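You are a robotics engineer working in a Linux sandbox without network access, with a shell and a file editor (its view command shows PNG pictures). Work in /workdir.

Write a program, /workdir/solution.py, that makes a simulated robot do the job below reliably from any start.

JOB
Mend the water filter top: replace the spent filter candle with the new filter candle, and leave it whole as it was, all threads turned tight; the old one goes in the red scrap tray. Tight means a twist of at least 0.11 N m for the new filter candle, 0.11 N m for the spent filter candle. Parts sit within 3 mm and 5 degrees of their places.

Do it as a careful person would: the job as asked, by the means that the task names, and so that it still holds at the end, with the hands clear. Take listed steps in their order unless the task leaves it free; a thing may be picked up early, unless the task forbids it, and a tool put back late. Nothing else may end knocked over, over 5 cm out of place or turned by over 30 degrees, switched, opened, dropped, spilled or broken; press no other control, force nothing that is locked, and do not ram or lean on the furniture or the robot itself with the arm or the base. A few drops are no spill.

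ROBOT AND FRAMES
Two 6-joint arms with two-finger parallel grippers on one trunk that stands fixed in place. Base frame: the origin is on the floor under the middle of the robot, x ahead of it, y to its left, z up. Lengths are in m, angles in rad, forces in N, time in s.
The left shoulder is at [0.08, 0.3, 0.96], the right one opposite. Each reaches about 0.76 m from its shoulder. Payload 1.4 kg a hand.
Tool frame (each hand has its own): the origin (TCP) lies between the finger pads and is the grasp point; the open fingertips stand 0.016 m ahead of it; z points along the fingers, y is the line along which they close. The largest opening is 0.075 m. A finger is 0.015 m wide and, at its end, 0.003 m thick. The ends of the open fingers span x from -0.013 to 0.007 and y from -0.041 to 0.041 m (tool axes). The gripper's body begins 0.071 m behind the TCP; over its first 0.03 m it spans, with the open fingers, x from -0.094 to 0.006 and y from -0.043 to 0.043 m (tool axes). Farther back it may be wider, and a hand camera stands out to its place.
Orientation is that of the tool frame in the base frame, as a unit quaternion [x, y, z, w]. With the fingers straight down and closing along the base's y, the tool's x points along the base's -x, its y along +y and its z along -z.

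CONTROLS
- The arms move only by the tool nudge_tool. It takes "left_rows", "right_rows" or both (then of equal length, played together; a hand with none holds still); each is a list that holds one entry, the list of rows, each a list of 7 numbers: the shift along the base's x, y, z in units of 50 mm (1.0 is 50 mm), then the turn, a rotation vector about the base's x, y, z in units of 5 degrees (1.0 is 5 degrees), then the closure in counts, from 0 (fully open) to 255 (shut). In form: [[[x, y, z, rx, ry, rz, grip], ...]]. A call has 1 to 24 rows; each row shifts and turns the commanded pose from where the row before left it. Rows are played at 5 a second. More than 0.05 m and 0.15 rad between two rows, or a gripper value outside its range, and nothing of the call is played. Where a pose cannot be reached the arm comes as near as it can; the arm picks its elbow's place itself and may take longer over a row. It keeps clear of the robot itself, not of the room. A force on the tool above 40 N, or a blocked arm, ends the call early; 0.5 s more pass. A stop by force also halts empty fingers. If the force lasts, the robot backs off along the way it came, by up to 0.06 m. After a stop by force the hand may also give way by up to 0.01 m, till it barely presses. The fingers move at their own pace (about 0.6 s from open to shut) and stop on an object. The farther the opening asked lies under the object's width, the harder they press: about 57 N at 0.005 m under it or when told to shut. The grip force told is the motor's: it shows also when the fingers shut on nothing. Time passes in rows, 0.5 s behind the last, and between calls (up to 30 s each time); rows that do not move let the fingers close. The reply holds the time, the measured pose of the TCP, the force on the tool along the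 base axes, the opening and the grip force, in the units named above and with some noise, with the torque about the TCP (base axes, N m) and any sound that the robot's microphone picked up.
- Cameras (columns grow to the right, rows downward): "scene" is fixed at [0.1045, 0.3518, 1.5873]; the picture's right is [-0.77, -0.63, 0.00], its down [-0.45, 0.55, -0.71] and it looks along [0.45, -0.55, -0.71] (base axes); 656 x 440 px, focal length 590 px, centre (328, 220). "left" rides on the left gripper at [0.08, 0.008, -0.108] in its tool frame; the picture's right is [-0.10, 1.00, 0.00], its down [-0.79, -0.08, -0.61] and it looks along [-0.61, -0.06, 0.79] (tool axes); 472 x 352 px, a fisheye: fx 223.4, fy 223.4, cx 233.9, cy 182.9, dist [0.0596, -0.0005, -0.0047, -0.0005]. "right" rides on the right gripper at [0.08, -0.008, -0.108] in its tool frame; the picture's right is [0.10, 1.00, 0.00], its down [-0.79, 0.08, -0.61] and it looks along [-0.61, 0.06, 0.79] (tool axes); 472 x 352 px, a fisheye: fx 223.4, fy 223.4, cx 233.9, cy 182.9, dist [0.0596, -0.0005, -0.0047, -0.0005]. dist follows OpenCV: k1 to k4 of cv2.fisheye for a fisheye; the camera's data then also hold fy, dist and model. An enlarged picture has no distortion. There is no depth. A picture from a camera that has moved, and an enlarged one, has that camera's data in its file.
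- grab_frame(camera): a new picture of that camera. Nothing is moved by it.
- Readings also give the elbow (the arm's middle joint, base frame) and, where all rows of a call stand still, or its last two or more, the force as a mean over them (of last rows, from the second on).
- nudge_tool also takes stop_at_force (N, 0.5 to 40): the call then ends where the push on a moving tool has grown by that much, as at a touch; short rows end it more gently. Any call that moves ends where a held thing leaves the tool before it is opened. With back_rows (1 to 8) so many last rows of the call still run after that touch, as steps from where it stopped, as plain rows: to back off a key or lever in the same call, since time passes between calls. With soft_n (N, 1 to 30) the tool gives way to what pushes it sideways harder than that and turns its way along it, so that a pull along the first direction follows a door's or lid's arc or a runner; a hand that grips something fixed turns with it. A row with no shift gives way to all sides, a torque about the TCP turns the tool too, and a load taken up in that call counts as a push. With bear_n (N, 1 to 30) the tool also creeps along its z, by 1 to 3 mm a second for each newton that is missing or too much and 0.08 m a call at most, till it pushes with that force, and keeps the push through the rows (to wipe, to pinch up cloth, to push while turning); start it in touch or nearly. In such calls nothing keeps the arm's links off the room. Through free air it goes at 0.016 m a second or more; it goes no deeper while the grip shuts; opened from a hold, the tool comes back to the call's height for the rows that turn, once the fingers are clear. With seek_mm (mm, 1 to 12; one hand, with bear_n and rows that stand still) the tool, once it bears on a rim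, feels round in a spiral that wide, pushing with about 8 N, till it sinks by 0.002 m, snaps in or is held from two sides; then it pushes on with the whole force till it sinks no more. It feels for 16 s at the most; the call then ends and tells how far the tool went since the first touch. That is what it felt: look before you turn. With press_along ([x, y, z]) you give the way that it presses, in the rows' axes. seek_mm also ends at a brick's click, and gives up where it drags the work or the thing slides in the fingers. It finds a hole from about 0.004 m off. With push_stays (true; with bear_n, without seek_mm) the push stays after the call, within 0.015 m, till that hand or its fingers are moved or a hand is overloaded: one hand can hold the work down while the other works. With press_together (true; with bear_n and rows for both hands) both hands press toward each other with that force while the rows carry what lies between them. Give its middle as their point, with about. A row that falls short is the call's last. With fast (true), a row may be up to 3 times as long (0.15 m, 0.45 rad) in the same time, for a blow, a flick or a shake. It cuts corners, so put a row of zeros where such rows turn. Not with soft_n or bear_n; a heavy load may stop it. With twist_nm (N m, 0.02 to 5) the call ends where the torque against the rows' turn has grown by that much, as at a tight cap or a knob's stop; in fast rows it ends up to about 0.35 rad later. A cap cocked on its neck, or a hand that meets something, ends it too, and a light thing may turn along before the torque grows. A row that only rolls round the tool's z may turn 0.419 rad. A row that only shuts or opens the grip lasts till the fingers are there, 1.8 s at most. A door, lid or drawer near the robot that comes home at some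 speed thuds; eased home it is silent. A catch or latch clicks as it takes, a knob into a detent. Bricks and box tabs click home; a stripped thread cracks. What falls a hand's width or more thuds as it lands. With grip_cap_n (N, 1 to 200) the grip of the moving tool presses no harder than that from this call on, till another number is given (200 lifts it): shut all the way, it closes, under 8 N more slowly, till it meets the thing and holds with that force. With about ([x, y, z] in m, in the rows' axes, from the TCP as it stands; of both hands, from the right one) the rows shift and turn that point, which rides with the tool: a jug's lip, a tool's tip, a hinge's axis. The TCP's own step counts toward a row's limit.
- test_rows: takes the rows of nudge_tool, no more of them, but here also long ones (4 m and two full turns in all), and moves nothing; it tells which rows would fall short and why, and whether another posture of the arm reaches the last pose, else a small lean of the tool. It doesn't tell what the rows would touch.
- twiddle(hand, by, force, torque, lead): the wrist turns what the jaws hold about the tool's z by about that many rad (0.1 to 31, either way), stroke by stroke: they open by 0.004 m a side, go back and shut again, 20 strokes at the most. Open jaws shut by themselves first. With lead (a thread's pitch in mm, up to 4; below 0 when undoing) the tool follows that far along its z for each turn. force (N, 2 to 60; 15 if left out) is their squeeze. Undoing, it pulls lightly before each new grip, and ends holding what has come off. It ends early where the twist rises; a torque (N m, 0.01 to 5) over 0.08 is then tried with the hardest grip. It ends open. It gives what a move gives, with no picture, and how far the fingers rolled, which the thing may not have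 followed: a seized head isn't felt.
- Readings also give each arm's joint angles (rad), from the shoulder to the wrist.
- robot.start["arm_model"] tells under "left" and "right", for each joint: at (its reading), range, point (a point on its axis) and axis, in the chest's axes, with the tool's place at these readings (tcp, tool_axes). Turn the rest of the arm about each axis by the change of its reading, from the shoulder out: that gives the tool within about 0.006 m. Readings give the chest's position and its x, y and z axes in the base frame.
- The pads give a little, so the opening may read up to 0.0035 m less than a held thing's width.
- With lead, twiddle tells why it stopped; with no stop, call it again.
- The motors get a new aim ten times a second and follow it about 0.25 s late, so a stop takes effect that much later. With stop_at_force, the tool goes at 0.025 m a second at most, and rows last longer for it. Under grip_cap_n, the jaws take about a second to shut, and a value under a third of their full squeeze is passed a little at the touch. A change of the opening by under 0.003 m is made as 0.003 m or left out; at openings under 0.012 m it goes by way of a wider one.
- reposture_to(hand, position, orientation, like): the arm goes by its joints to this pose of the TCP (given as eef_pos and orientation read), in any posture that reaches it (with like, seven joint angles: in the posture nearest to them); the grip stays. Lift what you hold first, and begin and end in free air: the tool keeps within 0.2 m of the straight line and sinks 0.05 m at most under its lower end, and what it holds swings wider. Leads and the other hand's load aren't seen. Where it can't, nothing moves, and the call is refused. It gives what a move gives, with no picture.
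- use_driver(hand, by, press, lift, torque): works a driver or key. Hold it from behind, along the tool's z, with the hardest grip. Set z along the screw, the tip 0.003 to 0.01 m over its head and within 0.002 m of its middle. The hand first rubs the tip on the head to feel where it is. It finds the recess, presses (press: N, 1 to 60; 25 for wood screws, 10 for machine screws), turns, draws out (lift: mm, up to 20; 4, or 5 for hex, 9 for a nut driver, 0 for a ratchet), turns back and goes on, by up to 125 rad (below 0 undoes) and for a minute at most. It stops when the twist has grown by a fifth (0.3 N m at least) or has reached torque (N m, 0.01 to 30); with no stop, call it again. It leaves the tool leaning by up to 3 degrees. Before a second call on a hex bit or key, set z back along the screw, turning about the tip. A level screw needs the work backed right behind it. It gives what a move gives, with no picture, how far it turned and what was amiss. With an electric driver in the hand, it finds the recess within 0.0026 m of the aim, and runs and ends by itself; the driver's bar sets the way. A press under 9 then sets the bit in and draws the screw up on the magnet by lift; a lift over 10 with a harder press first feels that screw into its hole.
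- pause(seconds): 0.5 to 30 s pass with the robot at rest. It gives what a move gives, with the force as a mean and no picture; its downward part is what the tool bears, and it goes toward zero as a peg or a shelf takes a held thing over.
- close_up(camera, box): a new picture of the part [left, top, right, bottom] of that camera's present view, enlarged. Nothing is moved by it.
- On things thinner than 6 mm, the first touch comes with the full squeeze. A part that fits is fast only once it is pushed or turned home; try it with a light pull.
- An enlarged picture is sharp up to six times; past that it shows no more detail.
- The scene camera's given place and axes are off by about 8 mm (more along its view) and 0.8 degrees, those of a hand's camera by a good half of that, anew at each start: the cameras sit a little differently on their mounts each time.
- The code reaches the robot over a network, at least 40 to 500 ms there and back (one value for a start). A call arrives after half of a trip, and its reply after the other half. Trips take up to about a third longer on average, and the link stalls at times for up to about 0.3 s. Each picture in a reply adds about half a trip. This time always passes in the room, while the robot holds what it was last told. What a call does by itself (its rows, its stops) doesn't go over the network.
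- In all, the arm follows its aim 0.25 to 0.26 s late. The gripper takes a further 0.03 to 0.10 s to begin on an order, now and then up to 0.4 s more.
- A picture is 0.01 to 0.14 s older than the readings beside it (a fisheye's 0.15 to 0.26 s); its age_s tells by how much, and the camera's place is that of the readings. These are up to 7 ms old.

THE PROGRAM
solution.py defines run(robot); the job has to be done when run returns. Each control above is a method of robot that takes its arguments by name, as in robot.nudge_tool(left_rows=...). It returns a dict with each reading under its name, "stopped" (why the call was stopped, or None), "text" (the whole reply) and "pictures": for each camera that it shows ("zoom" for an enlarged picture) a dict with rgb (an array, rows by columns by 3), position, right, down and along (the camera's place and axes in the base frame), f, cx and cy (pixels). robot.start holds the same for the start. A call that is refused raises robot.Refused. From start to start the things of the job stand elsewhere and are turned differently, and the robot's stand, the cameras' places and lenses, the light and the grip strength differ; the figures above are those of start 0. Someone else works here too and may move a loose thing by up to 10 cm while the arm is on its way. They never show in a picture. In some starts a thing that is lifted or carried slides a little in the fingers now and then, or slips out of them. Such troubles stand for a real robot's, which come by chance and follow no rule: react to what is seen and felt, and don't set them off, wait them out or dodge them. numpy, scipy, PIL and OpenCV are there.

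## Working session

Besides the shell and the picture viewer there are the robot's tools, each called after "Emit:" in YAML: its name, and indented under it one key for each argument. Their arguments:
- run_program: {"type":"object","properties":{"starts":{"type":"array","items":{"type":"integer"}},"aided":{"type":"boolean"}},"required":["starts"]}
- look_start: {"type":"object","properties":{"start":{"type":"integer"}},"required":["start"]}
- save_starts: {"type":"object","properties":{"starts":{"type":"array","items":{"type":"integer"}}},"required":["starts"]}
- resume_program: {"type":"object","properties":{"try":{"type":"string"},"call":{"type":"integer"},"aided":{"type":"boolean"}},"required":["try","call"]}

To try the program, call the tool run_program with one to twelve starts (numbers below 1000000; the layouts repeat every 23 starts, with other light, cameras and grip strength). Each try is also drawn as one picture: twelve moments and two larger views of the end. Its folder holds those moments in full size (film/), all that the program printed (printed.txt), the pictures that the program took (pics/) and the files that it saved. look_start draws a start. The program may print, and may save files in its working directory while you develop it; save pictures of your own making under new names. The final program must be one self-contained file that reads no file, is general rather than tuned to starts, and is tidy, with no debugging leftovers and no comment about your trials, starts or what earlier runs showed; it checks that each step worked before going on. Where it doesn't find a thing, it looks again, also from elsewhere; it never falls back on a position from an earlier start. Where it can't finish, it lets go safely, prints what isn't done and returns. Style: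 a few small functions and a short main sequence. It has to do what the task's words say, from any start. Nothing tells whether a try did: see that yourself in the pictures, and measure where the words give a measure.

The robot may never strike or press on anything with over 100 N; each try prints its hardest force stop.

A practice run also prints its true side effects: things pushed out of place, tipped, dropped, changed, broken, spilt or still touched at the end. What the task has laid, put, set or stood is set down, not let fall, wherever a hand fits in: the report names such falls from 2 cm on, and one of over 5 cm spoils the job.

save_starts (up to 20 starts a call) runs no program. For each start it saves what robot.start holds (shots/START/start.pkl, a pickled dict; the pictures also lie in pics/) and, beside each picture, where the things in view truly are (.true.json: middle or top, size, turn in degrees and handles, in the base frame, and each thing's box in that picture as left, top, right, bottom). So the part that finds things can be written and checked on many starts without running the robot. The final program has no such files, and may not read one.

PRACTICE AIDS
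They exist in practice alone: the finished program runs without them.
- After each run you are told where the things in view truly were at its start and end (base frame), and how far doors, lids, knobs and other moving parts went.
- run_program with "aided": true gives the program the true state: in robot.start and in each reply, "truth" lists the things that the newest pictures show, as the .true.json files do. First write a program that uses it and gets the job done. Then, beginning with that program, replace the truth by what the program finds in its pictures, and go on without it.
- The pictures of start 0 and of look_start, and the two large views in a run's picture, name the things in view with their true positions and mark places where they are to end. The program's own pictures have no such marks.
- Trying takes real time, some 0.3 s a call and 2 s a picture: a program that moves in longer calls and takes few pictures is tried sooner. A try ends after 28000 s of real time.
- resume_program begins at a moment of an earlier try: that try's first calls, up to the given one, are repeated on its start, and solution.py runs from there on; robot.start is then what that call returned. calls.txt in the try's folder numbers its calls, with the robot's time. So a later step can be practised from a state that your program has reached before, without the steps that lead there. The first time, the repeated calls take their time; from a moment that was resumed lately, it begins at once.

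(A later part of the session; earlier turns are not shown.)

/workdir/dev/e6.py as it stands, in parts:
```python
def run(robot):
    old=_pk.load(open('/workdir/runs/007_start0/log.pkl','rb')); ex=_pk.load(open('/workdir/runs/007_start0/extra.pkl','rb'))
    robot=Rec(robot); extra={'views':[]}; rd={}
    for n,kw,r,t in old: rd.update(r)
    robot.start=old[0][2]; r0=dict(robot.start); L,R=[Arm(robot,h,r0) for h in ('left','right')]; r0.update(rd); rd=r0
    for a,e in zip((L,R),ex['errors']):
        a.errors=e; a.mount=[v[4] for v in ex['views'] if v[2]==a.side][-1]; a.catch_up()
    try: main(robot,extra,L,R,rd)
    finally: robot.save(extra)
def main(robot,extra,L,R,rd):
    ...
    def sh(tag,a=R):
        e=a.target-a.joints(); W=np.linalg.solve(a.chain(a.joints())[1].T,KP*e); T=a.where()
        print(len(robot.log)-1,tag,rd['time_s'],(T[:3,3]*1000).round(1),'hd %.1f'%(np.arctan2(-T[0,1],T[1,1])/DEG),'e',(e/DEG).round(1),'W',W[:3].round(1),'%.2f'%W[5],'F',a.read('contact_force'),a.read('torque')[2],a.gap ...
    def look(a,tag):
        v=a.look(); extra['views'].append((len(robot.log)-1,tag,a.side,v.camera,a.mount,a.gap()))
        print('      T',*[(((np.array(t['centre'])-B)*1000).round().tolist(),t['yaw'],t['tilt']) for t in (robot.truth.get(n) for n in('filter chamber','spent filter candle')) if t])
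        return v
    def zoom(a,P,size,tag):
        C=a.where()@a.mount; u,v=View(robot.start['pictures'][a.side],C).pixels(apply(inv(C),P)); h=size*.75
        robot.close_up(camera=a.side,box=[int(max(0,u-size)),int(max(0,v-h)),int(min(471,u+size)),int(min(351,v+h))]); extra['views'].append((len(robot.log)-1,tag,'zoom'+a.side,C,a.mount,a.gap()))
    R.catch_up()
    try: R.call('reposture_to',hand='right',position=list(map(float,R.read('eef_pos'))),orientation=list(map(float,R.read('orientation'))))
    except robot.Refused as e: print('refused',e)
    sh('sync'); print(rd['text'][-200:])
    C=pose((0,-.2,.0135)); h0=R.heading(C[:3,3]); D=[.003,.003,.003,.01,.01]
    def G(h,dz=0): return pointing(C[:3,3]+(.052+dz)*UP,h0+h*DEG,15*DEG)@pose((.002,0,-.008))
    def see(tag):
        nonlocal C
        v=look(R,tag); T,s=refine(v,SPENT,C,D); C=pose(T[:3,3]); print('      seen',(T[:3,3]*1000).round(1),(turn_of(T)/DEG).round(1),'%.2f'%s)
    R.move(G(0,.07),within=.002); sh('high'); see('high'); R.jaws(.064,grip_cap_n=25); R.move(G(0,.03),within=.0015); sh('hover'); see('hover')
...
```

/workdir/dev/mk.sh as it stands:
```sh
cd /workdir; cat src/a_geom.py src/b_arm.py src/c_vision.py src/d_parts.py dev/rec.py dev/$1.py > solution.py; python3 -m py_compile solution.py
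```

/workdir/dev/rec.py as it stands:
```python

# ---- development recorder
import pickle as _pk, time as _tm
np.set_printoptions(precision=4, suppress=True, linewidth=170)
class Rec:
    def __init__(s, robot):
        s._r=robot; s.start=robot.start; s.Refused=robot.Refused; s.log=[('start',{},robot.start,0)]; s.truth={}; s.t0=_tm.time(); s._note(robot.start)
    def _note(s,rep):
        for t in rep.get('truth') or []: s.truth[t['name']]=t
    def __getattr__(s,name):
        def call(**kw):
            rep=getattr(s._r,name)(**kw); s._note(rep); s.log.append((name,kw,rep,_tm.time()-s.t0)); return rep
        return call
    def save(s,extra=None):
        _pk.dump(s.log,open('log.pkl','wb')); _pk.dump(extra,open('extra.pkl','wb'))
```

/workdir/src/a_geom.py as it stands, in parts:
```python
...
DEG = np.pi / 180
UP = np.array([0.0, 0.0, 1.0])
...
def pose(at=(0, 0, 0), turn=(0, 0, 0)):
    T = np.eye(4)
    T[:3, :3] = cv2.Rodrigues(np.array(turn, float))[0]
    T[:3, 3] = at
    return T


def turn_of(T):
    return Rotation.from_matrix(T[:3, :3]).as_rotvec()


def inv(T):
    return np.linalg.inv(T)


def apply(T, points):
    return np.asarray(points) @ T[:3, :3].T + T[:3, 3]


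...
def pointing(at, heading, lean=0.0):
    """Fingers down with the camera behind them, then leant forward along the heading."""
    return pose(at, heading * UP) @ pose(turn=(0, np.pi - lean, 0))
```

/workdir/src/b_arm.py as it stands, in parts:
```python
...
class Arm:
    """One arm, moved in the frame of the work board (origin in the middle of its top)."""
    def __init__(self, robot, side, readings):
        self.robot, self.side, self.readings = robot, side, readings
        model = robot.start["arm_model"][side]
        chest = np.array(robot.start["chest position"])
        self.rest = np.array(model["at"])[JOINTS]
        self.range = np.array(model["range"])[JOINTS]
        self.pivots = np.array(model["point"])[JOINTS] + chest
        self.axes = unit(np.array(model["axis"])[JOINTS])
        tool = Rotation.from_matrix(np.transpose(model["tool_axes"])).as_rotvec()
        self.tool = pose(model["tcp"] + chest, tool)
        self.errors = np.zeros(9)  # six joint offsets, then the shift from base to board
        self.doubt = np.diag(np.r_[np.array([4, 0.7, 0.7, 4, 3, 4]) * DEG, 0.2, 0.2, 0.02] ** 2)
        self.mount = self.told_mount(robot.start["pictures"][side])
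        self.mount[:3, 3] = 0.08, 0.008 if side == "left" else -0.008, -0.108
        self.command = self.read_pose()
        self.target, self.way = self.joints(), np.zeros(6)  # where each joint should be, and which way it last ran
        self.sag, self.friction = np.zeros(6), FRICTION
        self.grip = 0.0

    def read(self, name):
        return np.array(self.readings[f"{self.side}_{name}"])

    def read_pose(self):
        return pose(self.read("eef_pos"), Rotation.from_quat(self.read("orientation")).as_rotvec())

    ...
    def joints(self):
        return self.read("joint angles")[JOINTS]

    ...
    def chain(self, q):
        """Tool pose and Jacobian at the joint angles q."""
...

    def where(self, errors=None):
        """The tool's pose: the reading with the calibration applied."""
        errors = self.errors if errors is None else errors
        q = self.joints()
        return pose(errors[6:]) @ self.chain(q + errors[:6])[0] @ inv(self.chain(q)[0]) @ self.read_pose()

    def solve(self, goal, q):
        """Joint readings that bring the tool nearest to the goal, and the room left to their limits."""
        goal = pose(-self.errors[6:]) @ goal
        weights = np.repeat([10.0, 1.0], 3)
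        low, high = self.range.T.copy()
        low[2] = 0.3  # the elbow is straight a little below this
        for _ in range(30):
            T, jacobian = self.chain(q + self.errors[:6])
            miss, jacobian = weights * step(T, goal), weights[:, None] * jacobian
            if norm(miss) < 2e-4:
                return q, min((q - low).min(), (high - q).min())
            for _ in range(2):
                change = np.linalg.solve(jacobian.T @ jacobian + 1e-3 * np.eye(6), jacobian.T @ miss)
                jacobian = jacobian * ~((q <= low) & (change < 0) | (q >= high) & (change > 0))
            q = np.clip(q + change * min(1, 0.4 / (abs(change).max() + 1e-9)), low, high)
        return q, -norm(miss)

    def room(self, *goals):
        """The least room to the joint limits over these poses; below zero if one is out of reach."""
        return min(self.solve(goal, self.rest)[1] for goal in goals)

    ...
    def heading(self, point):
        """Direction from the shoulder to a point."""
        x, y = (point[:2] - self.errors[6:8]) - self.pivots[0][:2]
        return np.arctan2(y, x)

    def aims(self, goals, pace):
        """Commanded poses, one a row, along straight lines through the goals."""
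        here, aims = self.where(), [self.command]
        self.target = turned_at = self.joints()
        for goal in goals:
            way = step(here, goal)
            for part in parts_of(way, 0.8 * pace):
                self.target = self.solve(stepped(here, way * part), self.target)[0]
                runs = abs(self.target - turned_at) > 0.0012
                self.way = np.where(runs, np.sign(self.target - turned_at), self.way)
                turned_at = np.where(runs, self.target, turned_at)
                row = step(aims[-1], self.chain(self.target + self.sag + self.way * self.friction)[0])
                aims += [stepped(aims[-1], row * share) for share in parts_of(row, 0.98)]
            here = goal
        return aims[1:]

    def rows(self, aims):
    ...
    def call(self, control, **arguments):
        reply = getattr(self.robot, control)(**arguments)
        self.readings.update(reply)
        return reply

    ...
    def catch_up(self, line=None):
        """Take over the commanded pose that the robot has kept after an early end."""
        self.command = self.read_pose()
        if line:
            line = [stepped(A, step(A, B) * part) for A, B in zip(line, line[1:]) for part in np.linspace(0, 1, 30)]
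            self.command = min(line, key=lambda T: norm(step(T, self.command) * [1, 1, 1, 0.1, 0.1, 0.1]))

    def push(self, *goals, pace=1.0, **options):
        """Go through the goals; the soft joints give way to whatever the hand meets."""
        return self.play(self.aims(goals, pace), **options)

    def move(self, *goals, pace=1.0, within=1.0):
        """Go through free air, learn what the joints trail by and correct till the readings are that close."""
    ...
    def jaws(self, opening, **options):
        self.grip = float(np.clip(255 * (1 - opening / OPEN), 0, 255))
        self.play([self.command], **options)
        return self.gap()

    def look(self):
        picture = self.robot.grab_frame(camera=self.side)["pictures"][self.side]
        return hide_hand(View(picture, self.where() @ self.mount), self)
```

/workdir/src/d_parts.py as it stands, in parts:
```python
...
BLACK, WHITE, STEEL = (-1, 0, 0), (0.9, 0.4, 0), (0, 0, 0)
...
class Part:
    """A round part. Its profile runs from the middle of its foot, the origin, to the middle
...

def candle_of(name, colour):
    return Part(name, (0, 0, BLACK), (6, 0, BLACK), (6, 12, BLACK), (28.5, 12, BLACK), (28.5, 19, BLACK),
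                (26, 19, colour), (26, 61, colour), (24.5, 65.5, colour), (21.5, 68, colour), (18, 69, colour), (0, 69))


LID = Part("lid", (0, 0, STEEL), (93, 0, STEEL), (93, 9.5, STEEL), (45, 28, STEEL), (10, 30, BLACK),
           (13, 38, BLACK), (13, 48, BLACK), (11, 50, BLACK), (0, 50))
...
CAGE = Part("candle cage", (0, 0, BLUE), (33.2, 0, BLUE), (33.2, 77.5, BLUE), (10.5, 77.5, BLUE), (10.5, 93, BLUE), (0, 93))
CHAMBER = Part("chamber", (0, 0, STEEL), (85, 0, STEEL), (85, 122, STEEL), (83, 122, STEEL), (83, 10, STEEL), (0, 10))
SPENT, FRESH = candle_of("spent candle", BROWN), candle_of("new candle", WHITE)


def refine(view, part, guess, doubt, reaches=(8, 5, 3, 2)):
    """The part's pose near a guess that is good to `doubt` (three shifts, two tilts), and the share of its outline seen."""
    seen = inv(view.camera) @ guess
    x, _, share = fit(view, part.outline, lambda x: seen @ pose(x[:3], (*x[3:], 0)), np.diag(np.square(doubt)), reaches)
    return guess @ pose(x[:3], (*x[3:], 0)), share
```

```bash
cd /workdir; python3 - <<'E'
s=open('src/d_parts.py').read()
old=s[s.index("def candle_of"):s.index("LID = ")]
s=s.replace(old,'''def candle_of(name, colour):
    return Part(name, (0, 0, BLACK), (6, 0, BLACK), (6, 9, BLACK), (28.5, 9, BLACK), (28.5, 17, BLACK),
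                (26.5, 17, colour), (26.5, 56.5, colour), (22.5, 63.5, colour), (12, 67.3, colour), (0, 69))


''')
old=s[s.index("CHAMBER = "):s.index("SPENT, FRESH")]
s=s.replace(old,'''CHAMBER = Part("chamber", (0, 0, STEEL), (85, 0, STEEL), (85, 122, STEEL), (83, 122, STEEL), (83, 10, STEEL),
               (29.5, 10, BLACK), (29.5, 22.5, BLACK), (9, 22.5, (-1.5, 0, 0)), (0, 15))
''')
open('src/d_parts.py','w').write(s)
s=open('src/b_arm.py').read()
s=s.replace("        return aims[1:]\n","        return aims[1:] + aims[-1:]\n")
s=s.replace("""    def look(self):
""","""    def look(self):
        self.call("pause", seconds=0.5)  # a picture is older than the readings beside it
""")
open('src/b_arm.py','w').write(s)
s=open('dev/e6.py').read()
head=s[:s.index("    R.catch_up()\n    try:")].replace("for n,kw,r,t in old: rd.update(r)","for n,kw,r,t in old+_pk.load(open('/workdir/runs/009_start0/log.pkl','rb')): rd.update(r)")
head=head.replace("""'W',W[:3].round(1),'%.2f'%W[5],""","")
open('dev/e7.py','w').write(head+'''    R.grip=255.; R.catch_up()
    R.call('reposture_to',hand='right',position=list(map(float,R.read('eef_pos'))),orientation=list(map(float,R.read('orientation')))); R.sag[1:3]=-.4*DEG
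    C=pose((-.002,-.205,0)); h0=R.heading(C[:3,3]); H=inv(pointing(.052*UP,0,15*DEG)@pose((.002,0,-.008)))
    def G(h,z): return pose(C[:3,3]+z*UP,(h0+h*DEG)*UP)@inv(H)
    def see(tag):
        nonlocal C,H
        v=look(R,tag); T,s=refine(v,CHAMBER,C,[.004,.004,.003,.01,.01],(12,8,5,3,2)); C=pose(T[:3,3]); T2,s2=refine(v,SPENT,R.where()@H,[.003,.001,.004,.01,.04]); H=inv(R.where())@T2
        print('      seen',(T[:3,3]*1000).round(1),(turn_of(T)/DEG).round(1),'%.2f'%s,'held',(T2[:3,3]*1000).round(1),(T2[:2,2]/DEG).round(1),'%.2f'%s2)
    R.move(G(0,.12),within=.002); see('high'); R.move(G(0,.06),within=.002); see('mid'); R.move(G(30,.05),G(60,.04),G(90,.03),within=.001); see('low')
    R.move(G(90,.027),within=.001); sh('over'); see('over')
    R.push(G(90,.014),pace=.2); sh('in'); see('in')
    R.push(G(90,.005),pace=.2); sh('in2'); look(R,'in2')
    def tz(): return robot.truth['spent filter candle']['centre'][2]-B[2]
    h=90; fine=0; z=R.where()[2,3]-G(90,0)[2,3]
    for k in range(70):
        press=.02 if fine<14 else .07
        dh=60 if tz()>.0495 else 30 if tz()>.0485 else 15 if not fine else 5
        if h-dh<-90:
            R.push(G(h,z),pace=.5); R.jaws(.064); sh('open'); R.move(*[G(x,z) for x in np.linspace(h,90,19)[1:]],pace=1.2,within=.002); h=90
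            v=look(R,'ret'); T,s=refine(v,SPENT,pose(C[:3,3]+z*UP),[.003,.003,.003,.01,.01]); C[:2,3]=T[:2,3]; R.jaws(0); sh('shut')
        R.push(*[G(x,z-press) for x in np.linspace(h,h-dh,2+dh//10)[1:]],pace=1.2 if dh>20 else .5); h-=dh; sh('turn'); look(R,'turn'); z=R.where()[2,3]-G(90,0)[2,3]
        if fine or R.read('torque')[2]>.1: fine+=1
        if fine>26 or 'crack' in rd['text']: break
    R.push(G(h,z),pace=.5); R.jaws(.064); R.move(G(h,z+.03),G(0,z+.06),G(0,.13)); look(R,'end')
''')
E
bash dev/mk.sh e7; python3 dev/mock0.py 0 resume 2>&1| cut -c1-130 > tmp/o.txt; grep -c short tmp/o.txt; tail -3 tmp/o.txt
```

```text
2315
short right -0.0058338305433889605
short right -0.009913155378311443
      T ([-47.0, 110.0, 53.0], 0, 0) ([-47.0, 110.0, 53.0], 0, 0)
```

```bash
cd /workdir; python3 - <<'E'
s=open('src/b_arm.py').read()
s=s.replace("""        here, aims = self.where(), [self.command]
        self.target = turned_at = self.joints()
""","""        here, turned_at, aims = self.placed(self.target), self.joints(), [self.command]
""")
old=s[s.index("    def where(self"):s.index("    def solve(self")]
s=s.replace(old,'''    def placed(self, q, errors=None):
        """Where the tool truly is at the joint readings q."""
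        errors = self.errors if errors is None else errors
        return pose(errors[6:]) @ self.chain(q + errors[:6])[0]

    def where(self, errors=None):
        q = self.joints()
        return self.placed(q, errors) @ inv(self.chain(q)[0]) @ self.read_pose()

''')
s=s.replace("""        self.command = self.read_pose()
        if line:""","""        self.command, self.target = self.read_pose(), self.joints()
        if line:""")
open('src/b_arm.py','w').write(s)
E
bash dev/mk.sh e7; python3 dev/mock0.py 0 resume 2>&1| cut -c1-130 > tmp/o.txt; grep -v "short\|^  " tmp/o.txt | head -8; tail -2 tmp/o.txt
```

```text
27 over 134.89999999999986 [   1.4 -220.4   75. ] hd 89.4 e [ 0.2 -0.8  0.2  2.2  0.4 -0.3] F [-5.6 -0.2 -0.7] 0.0 0.0  
30 in 136.4999999999998 [  10.6 -212.4   49.6] hd 89.9 e [-0.2 -1.5  1.   3.8 -0.4 -0.1] F [-5.6 -0.2 -0.7] 0.0 0.0  
33 in2 137.89999999999975 [   8.  -204.4   39.4] hd 89.9 e [-0.2 -1.   1.6  3.7  0.1 -0.1] F [-5.6 -0.2 -0.7] 0.0 0.0  
36 turn 141.49999999999957 [  12.5 -197.3   18.9] hd 29.2 e [-0.4 -1.   0.6  5.9 -1.3 -0.5] F [-5.6 -0.2 -0.7] 0.0 0.0  
39 turn 145.0999999999994 [  13.1 -193.4   -6.2] hd -30.7 e [-0.9 -2.3  2.7  2.2 -2.8 -0.6] F [-5.6 -0.2 -0.7] 0.0 0.0  
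42 turn 148.69999999999922 [  18.7 -200.8  -29.5] hd -90.3 e [-0.8 -4.4  7.9 -2.4 -3.1 -1.1] F [-5.6 -0.2 -0.7] 0.0 0.0  
46 open 150.49999999999918 [  28.  -198.9  -28.8] hd -90.0 e [-0.7 -3.4  6.9  0.2 -2.6 -0.7] F [-5.6 -0.2 -0.7] 0.0 0.064  
55 shut 163.8999999999986 [  -7.8 -206.3  -31.9] hd 89.9 e [ 0.2 -1.   1.3  0.2  0.4  0.3] F [-5.6 -0.2 -0.7] 0.0 0.0  
short right -0.013736760999368767
      T ([-47.0, 110.0, 53.0], 0, 0) ([-47.0, 110.0, 53.0], 0, 0)
```

Emit:
resume_program:
  try: "runs/009_start0"
  call: 144
  aided: true

```text
start 0: the program ran to its end; ended at 265 s after 130 calls; force stops 0; side effects: none; picture: runs/010_start0/film.png
truly, at the start (base frame, m): chamber lid middle [0.547, -0.31, 0.889], turned -90.0 degrees; new filter candle middle [0.505, 0.145, 0.774], turned 13.0 degrees; red scrap tray top [0.532, -0.123, 0.751], turned 66.0 degrees; filter chamber middle [0.547, -0.31, 0.808], turned -90.0 degrees; scrap tray middle [0.532, -0.123, 0.762], turned -24.0 degrees; filter work board middle [0.547, -0.11, 0.748], turned -90.0 degrees
truly, at the end (base frame, m): candle cage middle [0.421, -0.235, 0.794], turned -82.0 degrees; strainer dish middle [0.45, -0.478, 0.757], turned -116.0 degrees; carbon cartridge middle [0.451, -0.478, 0.766], turned -116.0 degrees; chamber lid middle [0.461, -0.671, 0.76], turned -131.0 degrees; new filter candle middle [0.505, 0.145, 0.774], turned 13.0 degrees; spent filter candle middle [0.565, -0.333, 0.795], turned -104.0 degrees; red scrap tray top [0.532, -0.123, 0.751], turned 66.0 degrees; filter chamber middle [0.565, -0.333, 0.808], turned -104.0 degrees; scrap tray middle [0.532, -0.123, 0.762], turned -24.0 degrees; filter work board middle [0.547,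 -0.11, 0.748], turned -90.0 degrees; leaflet middle [0.83, -0.104, 0.868], turned -90.0 degrees
([28.0, -222.0, 61.0], -40.0, 0) ([28.0, -222.0, 48.0], -40.0, 0)
82 turn 213.9 [  30.1 -220.1   66.4] hd -46.5 e [-0.2  6.2  3.7 -3.1 -2.3  3.8] F [-3.4 -0.2 14.5] 0.55 0.0528  
      T ([32.0, -224.0, 61.0], -44.0, 0) ([32.0, -224.0, 48.0], -44.0, 0)
85 turn 216.2 [  34.9 -221.1   65.9] hd -51.3 e [-0.2  6.2  3.8 -1.9 -2.8  3.9] F [ 2.1 -0.3 15.2] 0.36 0.0531  
      T ([37.0, -225.0, 61.0], -48.0, 0) ([37.0, -225.0, 48.0], -48.0, 0)
88 turn 218.5 [  38.6 -222.5   65.4] hd -56.4 e [-0.1  5.9  4.1 -1.3 -3.1  3.8] F [ 0.7 -0.1 12.7] 0.37 0.0531  
      T ([41.0, -227.0, 61.0], -52.0, 0) ([41.0, -227.0, 48.0], -52.0, 0)
91 turn 220.8 [  41.3 -223.    64.8] hd -61.3 e [-0.1  6.2  3.4 -0.2 -3.3  4. ] F [ 1.6 -1.4 13.1] 0.42 0.0538  
      T ([44.0, -229.0, 61.0], -55.0, 0) ([44.0, -229.0, 48.0], -55.0, 0)
94 turn 223.6 [  44.3 -224.6   64.1] hd -66.5 e [-0.1  6.   3.7  0.2 -3.6  3.7] F [-0.4 -0.8 12.5] 0.46 0.0538  
      T ([46.0, -231.0, 61.0], -59.0, 0) ([46.0, -231.0, 48.0], -59.0, 0)
97 turn 225.9 [  45.8 -225.1   63.9] hd -71.1 e [ 0.1  5.9  4.   0.4 -3.6  4.1] F [ 1.7  0.  13.3] 0.48 0.0541  
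      T ([48.0, -232.0, 61.0], -61.0, 0) ([48.0, -232.0, 48.0], -62.0, 0)
100 turn 228.3 [  47.4 -228.    65. ] hd -77.0 e [-0.   6.3  3.5  0.9 -5.   3.3] F [ 7.3 -1.2 10.1] 0.34 0.0541  
      T ([48.0, -239.0, 61.0], -67.0, 0) ([48.0, -239.0, 48.0], -67.0, 0)
103 turn 230.7 [  48.  -233.7   65.7] hd -81.8 e [ 0.3  6.5  3.   1.6 -5.6  3.7] F [ 5.5 -3.6  8.9] 0.35 0.0541  
      T ([48.0, -245.0, 62.0], -72.0, 1) ([48.0, -245.0, 49.0], -72.0, 1)
107 open 234.9 [  15.2 -211.9   86.4] hd -84.9 e [ 0.   1.6  1.7 -1.2 -0.1  0.2] F [ 0.5 -0.4 -1.6] -0.01 0.0643  
      T ([9.0, -223.0, 61.0], -74.0, 0) ([9.0, -223.0, 48.0], -74.0, 0)
116 shut 250.3 [   8.9 -215.3   71.6] hd 89.5 e [-0.   0.4  0.6 -0.8  0.2 -0.3] F [0.4 0.7 8.7] 0.07 0.0502  
117 turn 252.1 [  20.5 -217.2   68. ] hd 62.9 e [-0.4  5.9  5.1 -7.5  1.9  2.6] F [-6.   0.3 27.3] 0.71 0.0506  
      T ([19.0, -222.0, 61.0], -96.0, 0) ([19.0, -222.0, 48.0], -96.0, 0)
120 turn 254.4 [  22.9 -217.8   67.5] hd 58.3 e [-0.3  5.6  5.  -6.5  2.   3.1] F [-8.   0.9 27.2] 0.81 0.0506  
      T ([21.0, -223.0, 61.0], -99.0, 0) ([21.0, -223.0, 48.0], -99.0, 0)
123 turn 256.7 [  25.2 -218.8   67.1] hd 53.1 e [-0.2  5.6  5.  -5.8  1.9  2.9] F [-7.7 -0.8 25.7] 0.74 0.0506  
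      T ([23.0, -224.0, 61.0], -104.0, 0) ([23.0, -224.0, 48.0], -104.0, 0)
      T ([18.0, -223.0, 61.0], -104.0, 0) ([18.0, -223.0, 48.0], -104.0, 0)
```

```bash
cd /workdir; cat > dev/pp.py <<'E'
import sys,re
out=''
for l in open(sys.argv[1]+'/printed.txt'):
    l=l.rstrip(); l=re.sub(r' +',' ',l).replace('.0,',',').replace('.0]',']').replace('[ ','[').replace(', ',',')
    out+=(' '+l if l.startswith(' T') else '\n'+l)
print('\n'.join(out.split('\n')[int(sys.argv[2]):int(sys.argv[3])]))
E
python3 dev/pp.py runs/010_start0 0 38; grep -i -c crack runs/010_start0/printed.txt
```

```text
  T ([1,-205,167],-56,0) ([0,-205,154],-1,0)
 seen [9.8 -205.8 -5. ] [-1.3 -3.4 0. ] 0.21 held [3.4 -204. 122.1] [1.2 -0.3] 0.30  T ([6,-206,100],-55,1) ([6,-206,87],0,1)
 seen [9.7 -204.1 -7.2] [-0.3 -1.6 0. ] 0.17 held [9.7 -203.7 55.1] [-0.6 -0.4] 0.32  T ([9,-207,66],34,1) ([9,-207,53],90,1)
 seen [9.3 -207. 3.5] [0.1 0.1 0. ] 0.28 held [9.4 -202.5 22. ] [0.1 -2. ] 0.29
25 over 167.0 [9.2 -215.2 83.1] hd 89.5 e [0.1 -0.1 0.1 -0.1 0. -0.1] F [-2.6 1. -7.4] -0.03 0.0525  T ([9,-211,74],34,1) ([9,-211,61],89,1)
 seen [8.4 -212.9 11.4] [-1.5 0.7 0. ] 0.31 held [9.5 -208.7 31.4] [-0.4 -3.7] 0.31
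28 in 169.6 [10.4 -214.1 77.1] hd 90.1 e [-0.1 -0.1 0.2 0.1 0.6 0.2] F [-0.2 -0.1 -7.1] -0.02 0.0525  T ([9,-212,68],34,4) ([9,-213,55],90,4)
 seen [8.8 -213.4 11.4] [-0.7 0.6 0. ] 0.30 held [10.5 -209.8 25.4] [-0.4 -2.1] 0.30
31 in2 172.0 [10.2 -215.6 74. ] hd 89.7 e [0.2 0.2 1. -0.9 0.7 0.1] F [-1.7 -0.9 -4.5] 0.01 0.0525  T ([9,-213,65],34,3) ([9,-214,52],89,3)
34 turn 176.8 [10.8 -213.3 70.1] hd 30.9 e [-0.2 1.4 0.9 -1.1 0.1 0.8] F [0.6 0.9 -0.9] 0.11 0.0525  T ([13,-211,61],20,0) ([13,-211,48],31,0)
37 turn 179.1 [10.7 -212.9 69.9] hd 26.1 e [-0.3 1.6 1.4 -1.8 0.1 1.1] F [-0.9 0.8 0.9] 0.19 0.0525  T ([13,-211,61],19,0) ([13,-211,48],26,0)
40 turn 181.4 [10.5 -212.6 69.6] hd 21.4 e [-0.3 1.8 1. -1.3 0.1 1.2] F [2.6 0.1 2.9] 0.2 0.0525  T ([13,-211,61],19,0) ([13,-211,48],22,0)
43 turn 183.7 [11.7 -212.2 69.6] hd 16.8 e [-0.4 1.8 1. -1.2 0.1 1.6] F [0.1 -0.3 3. ] 0.31 0.0525  T ([14,-211,61],17,0) ([14,-211,48],17,0)
46 turn 186.0 [14.2 -211.8 69.5] hd 11.5 e [-0.3 1.7 1.4 -0.8 0.1 1.4] F [0.2 0.3 0.4] 0.19 0.0525  T ([16,-211,61],12,0) ([16,-211,48],12,0)
49 turn 188.3 [16.5 -211.6 69.8] hd 6.7 e [-0.4 1.8 1.2 -0. 0. 1.5] F [2.8 -0.2 1. ] 0.28 0.0525  T ([19,-211,61],7,0) ([19,-211,48],7,0)
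52 turn 190.6 [16.9 -212.6 69.5] hd 1.8 e [-0.3 1.7 1.4 -0. -0.1 1.7] F [0.3 0.1 1.6] 0.29 0.0525  T ([19,-212,61],2,0) ([19,-212,48],2,0)
55 turn 192.9 [17.5 -212.5 69.5] hd -3.1 e [-0.4 1.5 1.7 -0.1 -0.3 1.7] F [0. 0.2 0.2] 0.24 0.0525  T ([20,-213,61],-3,0) ([20,-213,48],-3,0)
58 turn 195.2 [17.7 -214.2 69.4] hd -7.9 e [-0.2 1.7 1.2 0.2 -0.5 2. ] F [2.9 -0.5 1.8] 0.26 0.0525  T ([20,-215,61],-8,0) ([20,-215,48],-8,0)
61 turn 197.5 [18.6 -213.9 69.4] hd -13.1 e [-0.3 1.6 1.5 0.2 -0.7 1.9] F [1.1 0.5 1.7] 0.26 0.0525  T ([21,-215,61],-13,0) ([21,-215,48],-13,0)
64 turn 199.8 [19. -214.3 69.3] hd -18.2 e [-0.3 1.5 1.6 0.3 -0.9 1.7] F [2.4 -0.7 0.9] 0.27 0.0525  T ([21,-216,61],-18,0) ([21,-216,48],-18,0)
67 turn 202.1 [19. -215.9 70. ] hd -23.8 e [-0.2 2. 1. 0.7 -1.3 1.4] F [4.3 0.3 -3.3] 0.15 0.0525  T ([21,-218,61],-23,0) ([21,-218,48],-23,0)
70 turn 204.5 [19.1 -217.2 70.5] hd -29.2 e [-0.1 2. 1. 0.8 -1.6 1.2] F [7.8 -0.5 -4.3] 0.14 0.0525  T ([20,-220,61],-29,0) ([20,-220,48],-29,0)
73 turn 206.8 [18.7 -217.9 70. ] hd -34.5 e [-0. 1.5 1.6 0.1 -1.7 1. ] F [0.4 0.3 -4.5] 0.11 0.0525  T ([19,-221,61],-34,0) ([19,-221,48],-34,0)
76 turn 209.3 [19.4 -217.7 67.2] hd -36.5 e [-0.1 6.1 3.5 -5.3 -1.5 3.8] F [-4. -0.3 16.5] 0.46 0.0525  T ([21,-220,61],-35,0) ([21,-221,48],-35,0)
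79 turn 211.6 [26. -219.2 66.8] hd -42.2 e [-0.1 6.2 3.7 -4. -1.9 3.1] F [-1.5 -0.4 15.8] 0.36 0.0528  T ([28,-222,61],-40,0) ([28,-222,48],-40,0)
82 turn 213.9 [30.1 -220.1 66.4] hd -46.5 e [-0.2 6.2 3.7 -3.1 -2.3 3.8] F [-3.4 -0.2 14.5] 0.55 0.0528  T ([32,-224,61],-44,0) ([32,-224,48],-44,0)
85 turn 216.2 [34.9 -221.1 65.9] hd -51.3 e [-0.2 6.2 3.8 -1.9 -2.8 3.9] F [2.1 -0.3 15.2] 0.36 0.0531  T ([37,-225,61],-48,0) ([37,-225,48],-48,0)
88 turn 218.5 [38.6 -222.5 65.4] hd -56.4 e [-0.1 5.9 4.1 -1.3 -3.1 3.8] F [0.7 -0.1 12.7] 0.37 0.0531  T ([41,-227,61],-52,0) ([41,-227,48],-52,0)
91 turn 220.8 [41.3 -223. 64.8] hd -61.3 e [-0.1 6.2 3.4 -0.2 -3.3 4. ] F [1.6 -1.4 13.1] 0.42 0.0538  T ([44,-229,61],-55,0) ([44,-229,48],-55,0)
94 turn 223.6 [44.3 -224.6 64.1] hd -66.5 e [-0.1 6. 3.7 0.2 -3.6 3.7] F [-0.4 -0.8 12.5] 0.46 0.0538  T ([46,-231,61],-59,0) ([46,-231,48],-59,0)
97 turn 225.9 [45.8 -225.1 63.9] hd -71.1 e [0.1 5.9 4. 0.4 -3.6 4.1] F [1.7 0. 13.3] 0.48 0.0541  T ([48,-232,61],-61,0) ([48,-232,48],-62,0)
100 turn 228.3 [47.4 -228. 65. ] hd -77.0 e [-0. 6.3 3.5 0.9 -5. 3.3] F [7.3 -1.2 10.1] 0.34 0.0541  T ([48,-239,61],-67,0) ([48,-239,48],-67,0)
103 turn 230.7 [48. -233.7 65.7] hd -81.8 e [0.3 6.5 3. 1.6 -5.6 3.7] F [5.5 -3.6 8.9] 0.35 0.0541  T ([48,-245,62],-72,1) ([48,-245,49],-72,1)
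107 open 234.9 [15.2 -211.9 86.4] hd -84.9 e [0. 1.6 1.7 -1.2 -0.1 0.2] F [0.5 -0.4 -1.6] -0.01 0.0643  T ([9,-223,61],-74,0) ([9,-223,48],-74,0)
116 shut 250.3 [8.9 -215.3 71.6] hd 89.5 e [-0. 0.4 0.6 -0.8 0.2 -0.3] F [0.4 0.7 8.7] 0.07 0.0502
117 turn 252.1 [20.5 -217.2 68. ] hd 62.9 e [-0.4 5.9 5.1 -7.5 1.9 2.6] F [-6. 0.3 27.3] 0.71 0.0506  T ([19,-222,61],-96,0) ([19,-222,48],-96,0)
120 turn 254.4 [22.9 -217.8 67.5] hd 58.3 e [-0.3 5.6 5. -6.5 2. 3.1] F [-8. 0.9 27.2] 0.81 0.0506  T ([21,-223,61],-99,0) ([21,-223,48],-99,0)
123 turn 256.7 [25.2 -218.8 67.1] hd 53.1 e [-0.2 5.6 5. -5.8 1.9 2.9] F [-7.7 -0.8 25.7] 0.74 0.0506  T ([23,-224,61],-104,0) ([23,-224,48],-104,0)  T ([18,-223,61],-104,0) ([18,-223,48],-104,0)
0
```

```bash
cd /workdir; cat > dev/ho.py <<'E'
exec(open('/workdir/dev/lib.py').read())
st=pickle.load(open('shots/0/start.pkl','rb'))
class Rb: start=st
L,R=[Arm(Rb,h,dict(st)) for h in('left','right')]
PAD=np.array([-.002,0,.008])
gR=pointing(.053*UP,0,15*DEG)@pose(-PAD)            # right tool in the candle's frame
gL=pointing(.036*UP,0,115*DEG)@pose(-PAD)           # left tool: 25 deg toward the white end
def hand(gap):
    P=[]
    for s in(1,-1):
        for t in np.linspace(0,1,8):
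            for x in np.linspace(.006,-.005-.06*t,4):
                for y in (gap/2,gap/2+.003+.033*t): P.append([x,s*y,.016-.087*t])
    P+=[[x,y,z] for x in np.linspace(-.094,.006,6) for y in np.linspace(-.043,.043,5) for z in(-.071,-.1)]
    P+=[[x,y,z] for x in(.03,.06,.1) for y in(-.025,.025) for z in(-.09,-.13)]
    P+=[[-.044+.035*np.cos(a),.035*np.sin(a),z] for a in np.arange(0,6.2,1) for z in(-.13,-.17,-.22)]
    return np.array(P)
from scipy.spatial.distance import cdist
for rel in range(0,181,15):
    a=apply(gL,hand(.056)); b=apply(pose(turn=rel*DEG*UP)@gR,hand(.066)); print(rel,'%.3f'%cdist(a,b).min(),end='; ')
print()
res=[]
for p in [(.42,.0,.95),(.42,.05,.92),(.38,0,.92),(.45,-.03,.95)]:
  for tilt in (0,20,40):
    for az in ([0] if tilt==0 else range(-180,180,45)):
      for a in range(-135,-20,15):
        for rel in (90,-90):
            C=pose(p,tilt*DEG*np.array([-np.sin(az*DEG),np.cos(az*DEG),0]))@pose(turn=a*DEG*UP); TL=C@gL; TR=C@pose(turn=rel*DEG*UP)@gR
            r=L.room(TL)
            if r<.3: continue
            r2=R.room(TR)
            if r2<.3: continue
            r=min(r,L.room(TL@pose((0,0,-.07)))); r2=min(r2,R.room(C@pose((0,0,.06),rel*DEG*UP)@gR))
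            res.append((min(r,r2),r,r2,p,tilt,az,a,rel,apply(TL,hand(.05))[:,2].min()-.747,apply(TR,hand(.05))[:,2].min()-.747))
res.sort(key=lambda r:-r[0])
for t in (0,20,40):
    for r in [r for r in res if r[4]==t][:6]: print(*['%.2f'%v if isinstance(v,float) else v for v in r])
E
time python3 dev/ho.py
```

```text
0 0.004; 15 0.001; 30 0.004; 45 0.002; 60 0.008; 75 0.013; 90 0.020; 105 0.011; 120 0.008; 135 0.003; 150 0.002; 165 0.002; 180 0.002; 
0.60 0.67 0.60 (0.45, -0.03, 0.95) 40 -90 -60 90 0.15 0.22
0.59 0.64 0.59 (0.45, -0.03, 0.95) 40 -90 -75 90 0.15 0.22
0.59 0.59 0.69 (0.42, 0.0, 0.95) 40 -90 -75 90 0.15 0.22
0.56 0.56 0.86 (0.38, 0, 0.92) 40 -90 -75 90 0.12 0.19
0.52 0.52 0.71 (0.42, 0.0, 0.95) 40 -90 -60 90 0.15 0.22
0.51 0.51 0.58 (0.45, -0.03, 0.95) 40 -90 -45 90 0.14 0.22
real	0m10.242s
user	0m10.173s
sys	0m0.100s
```

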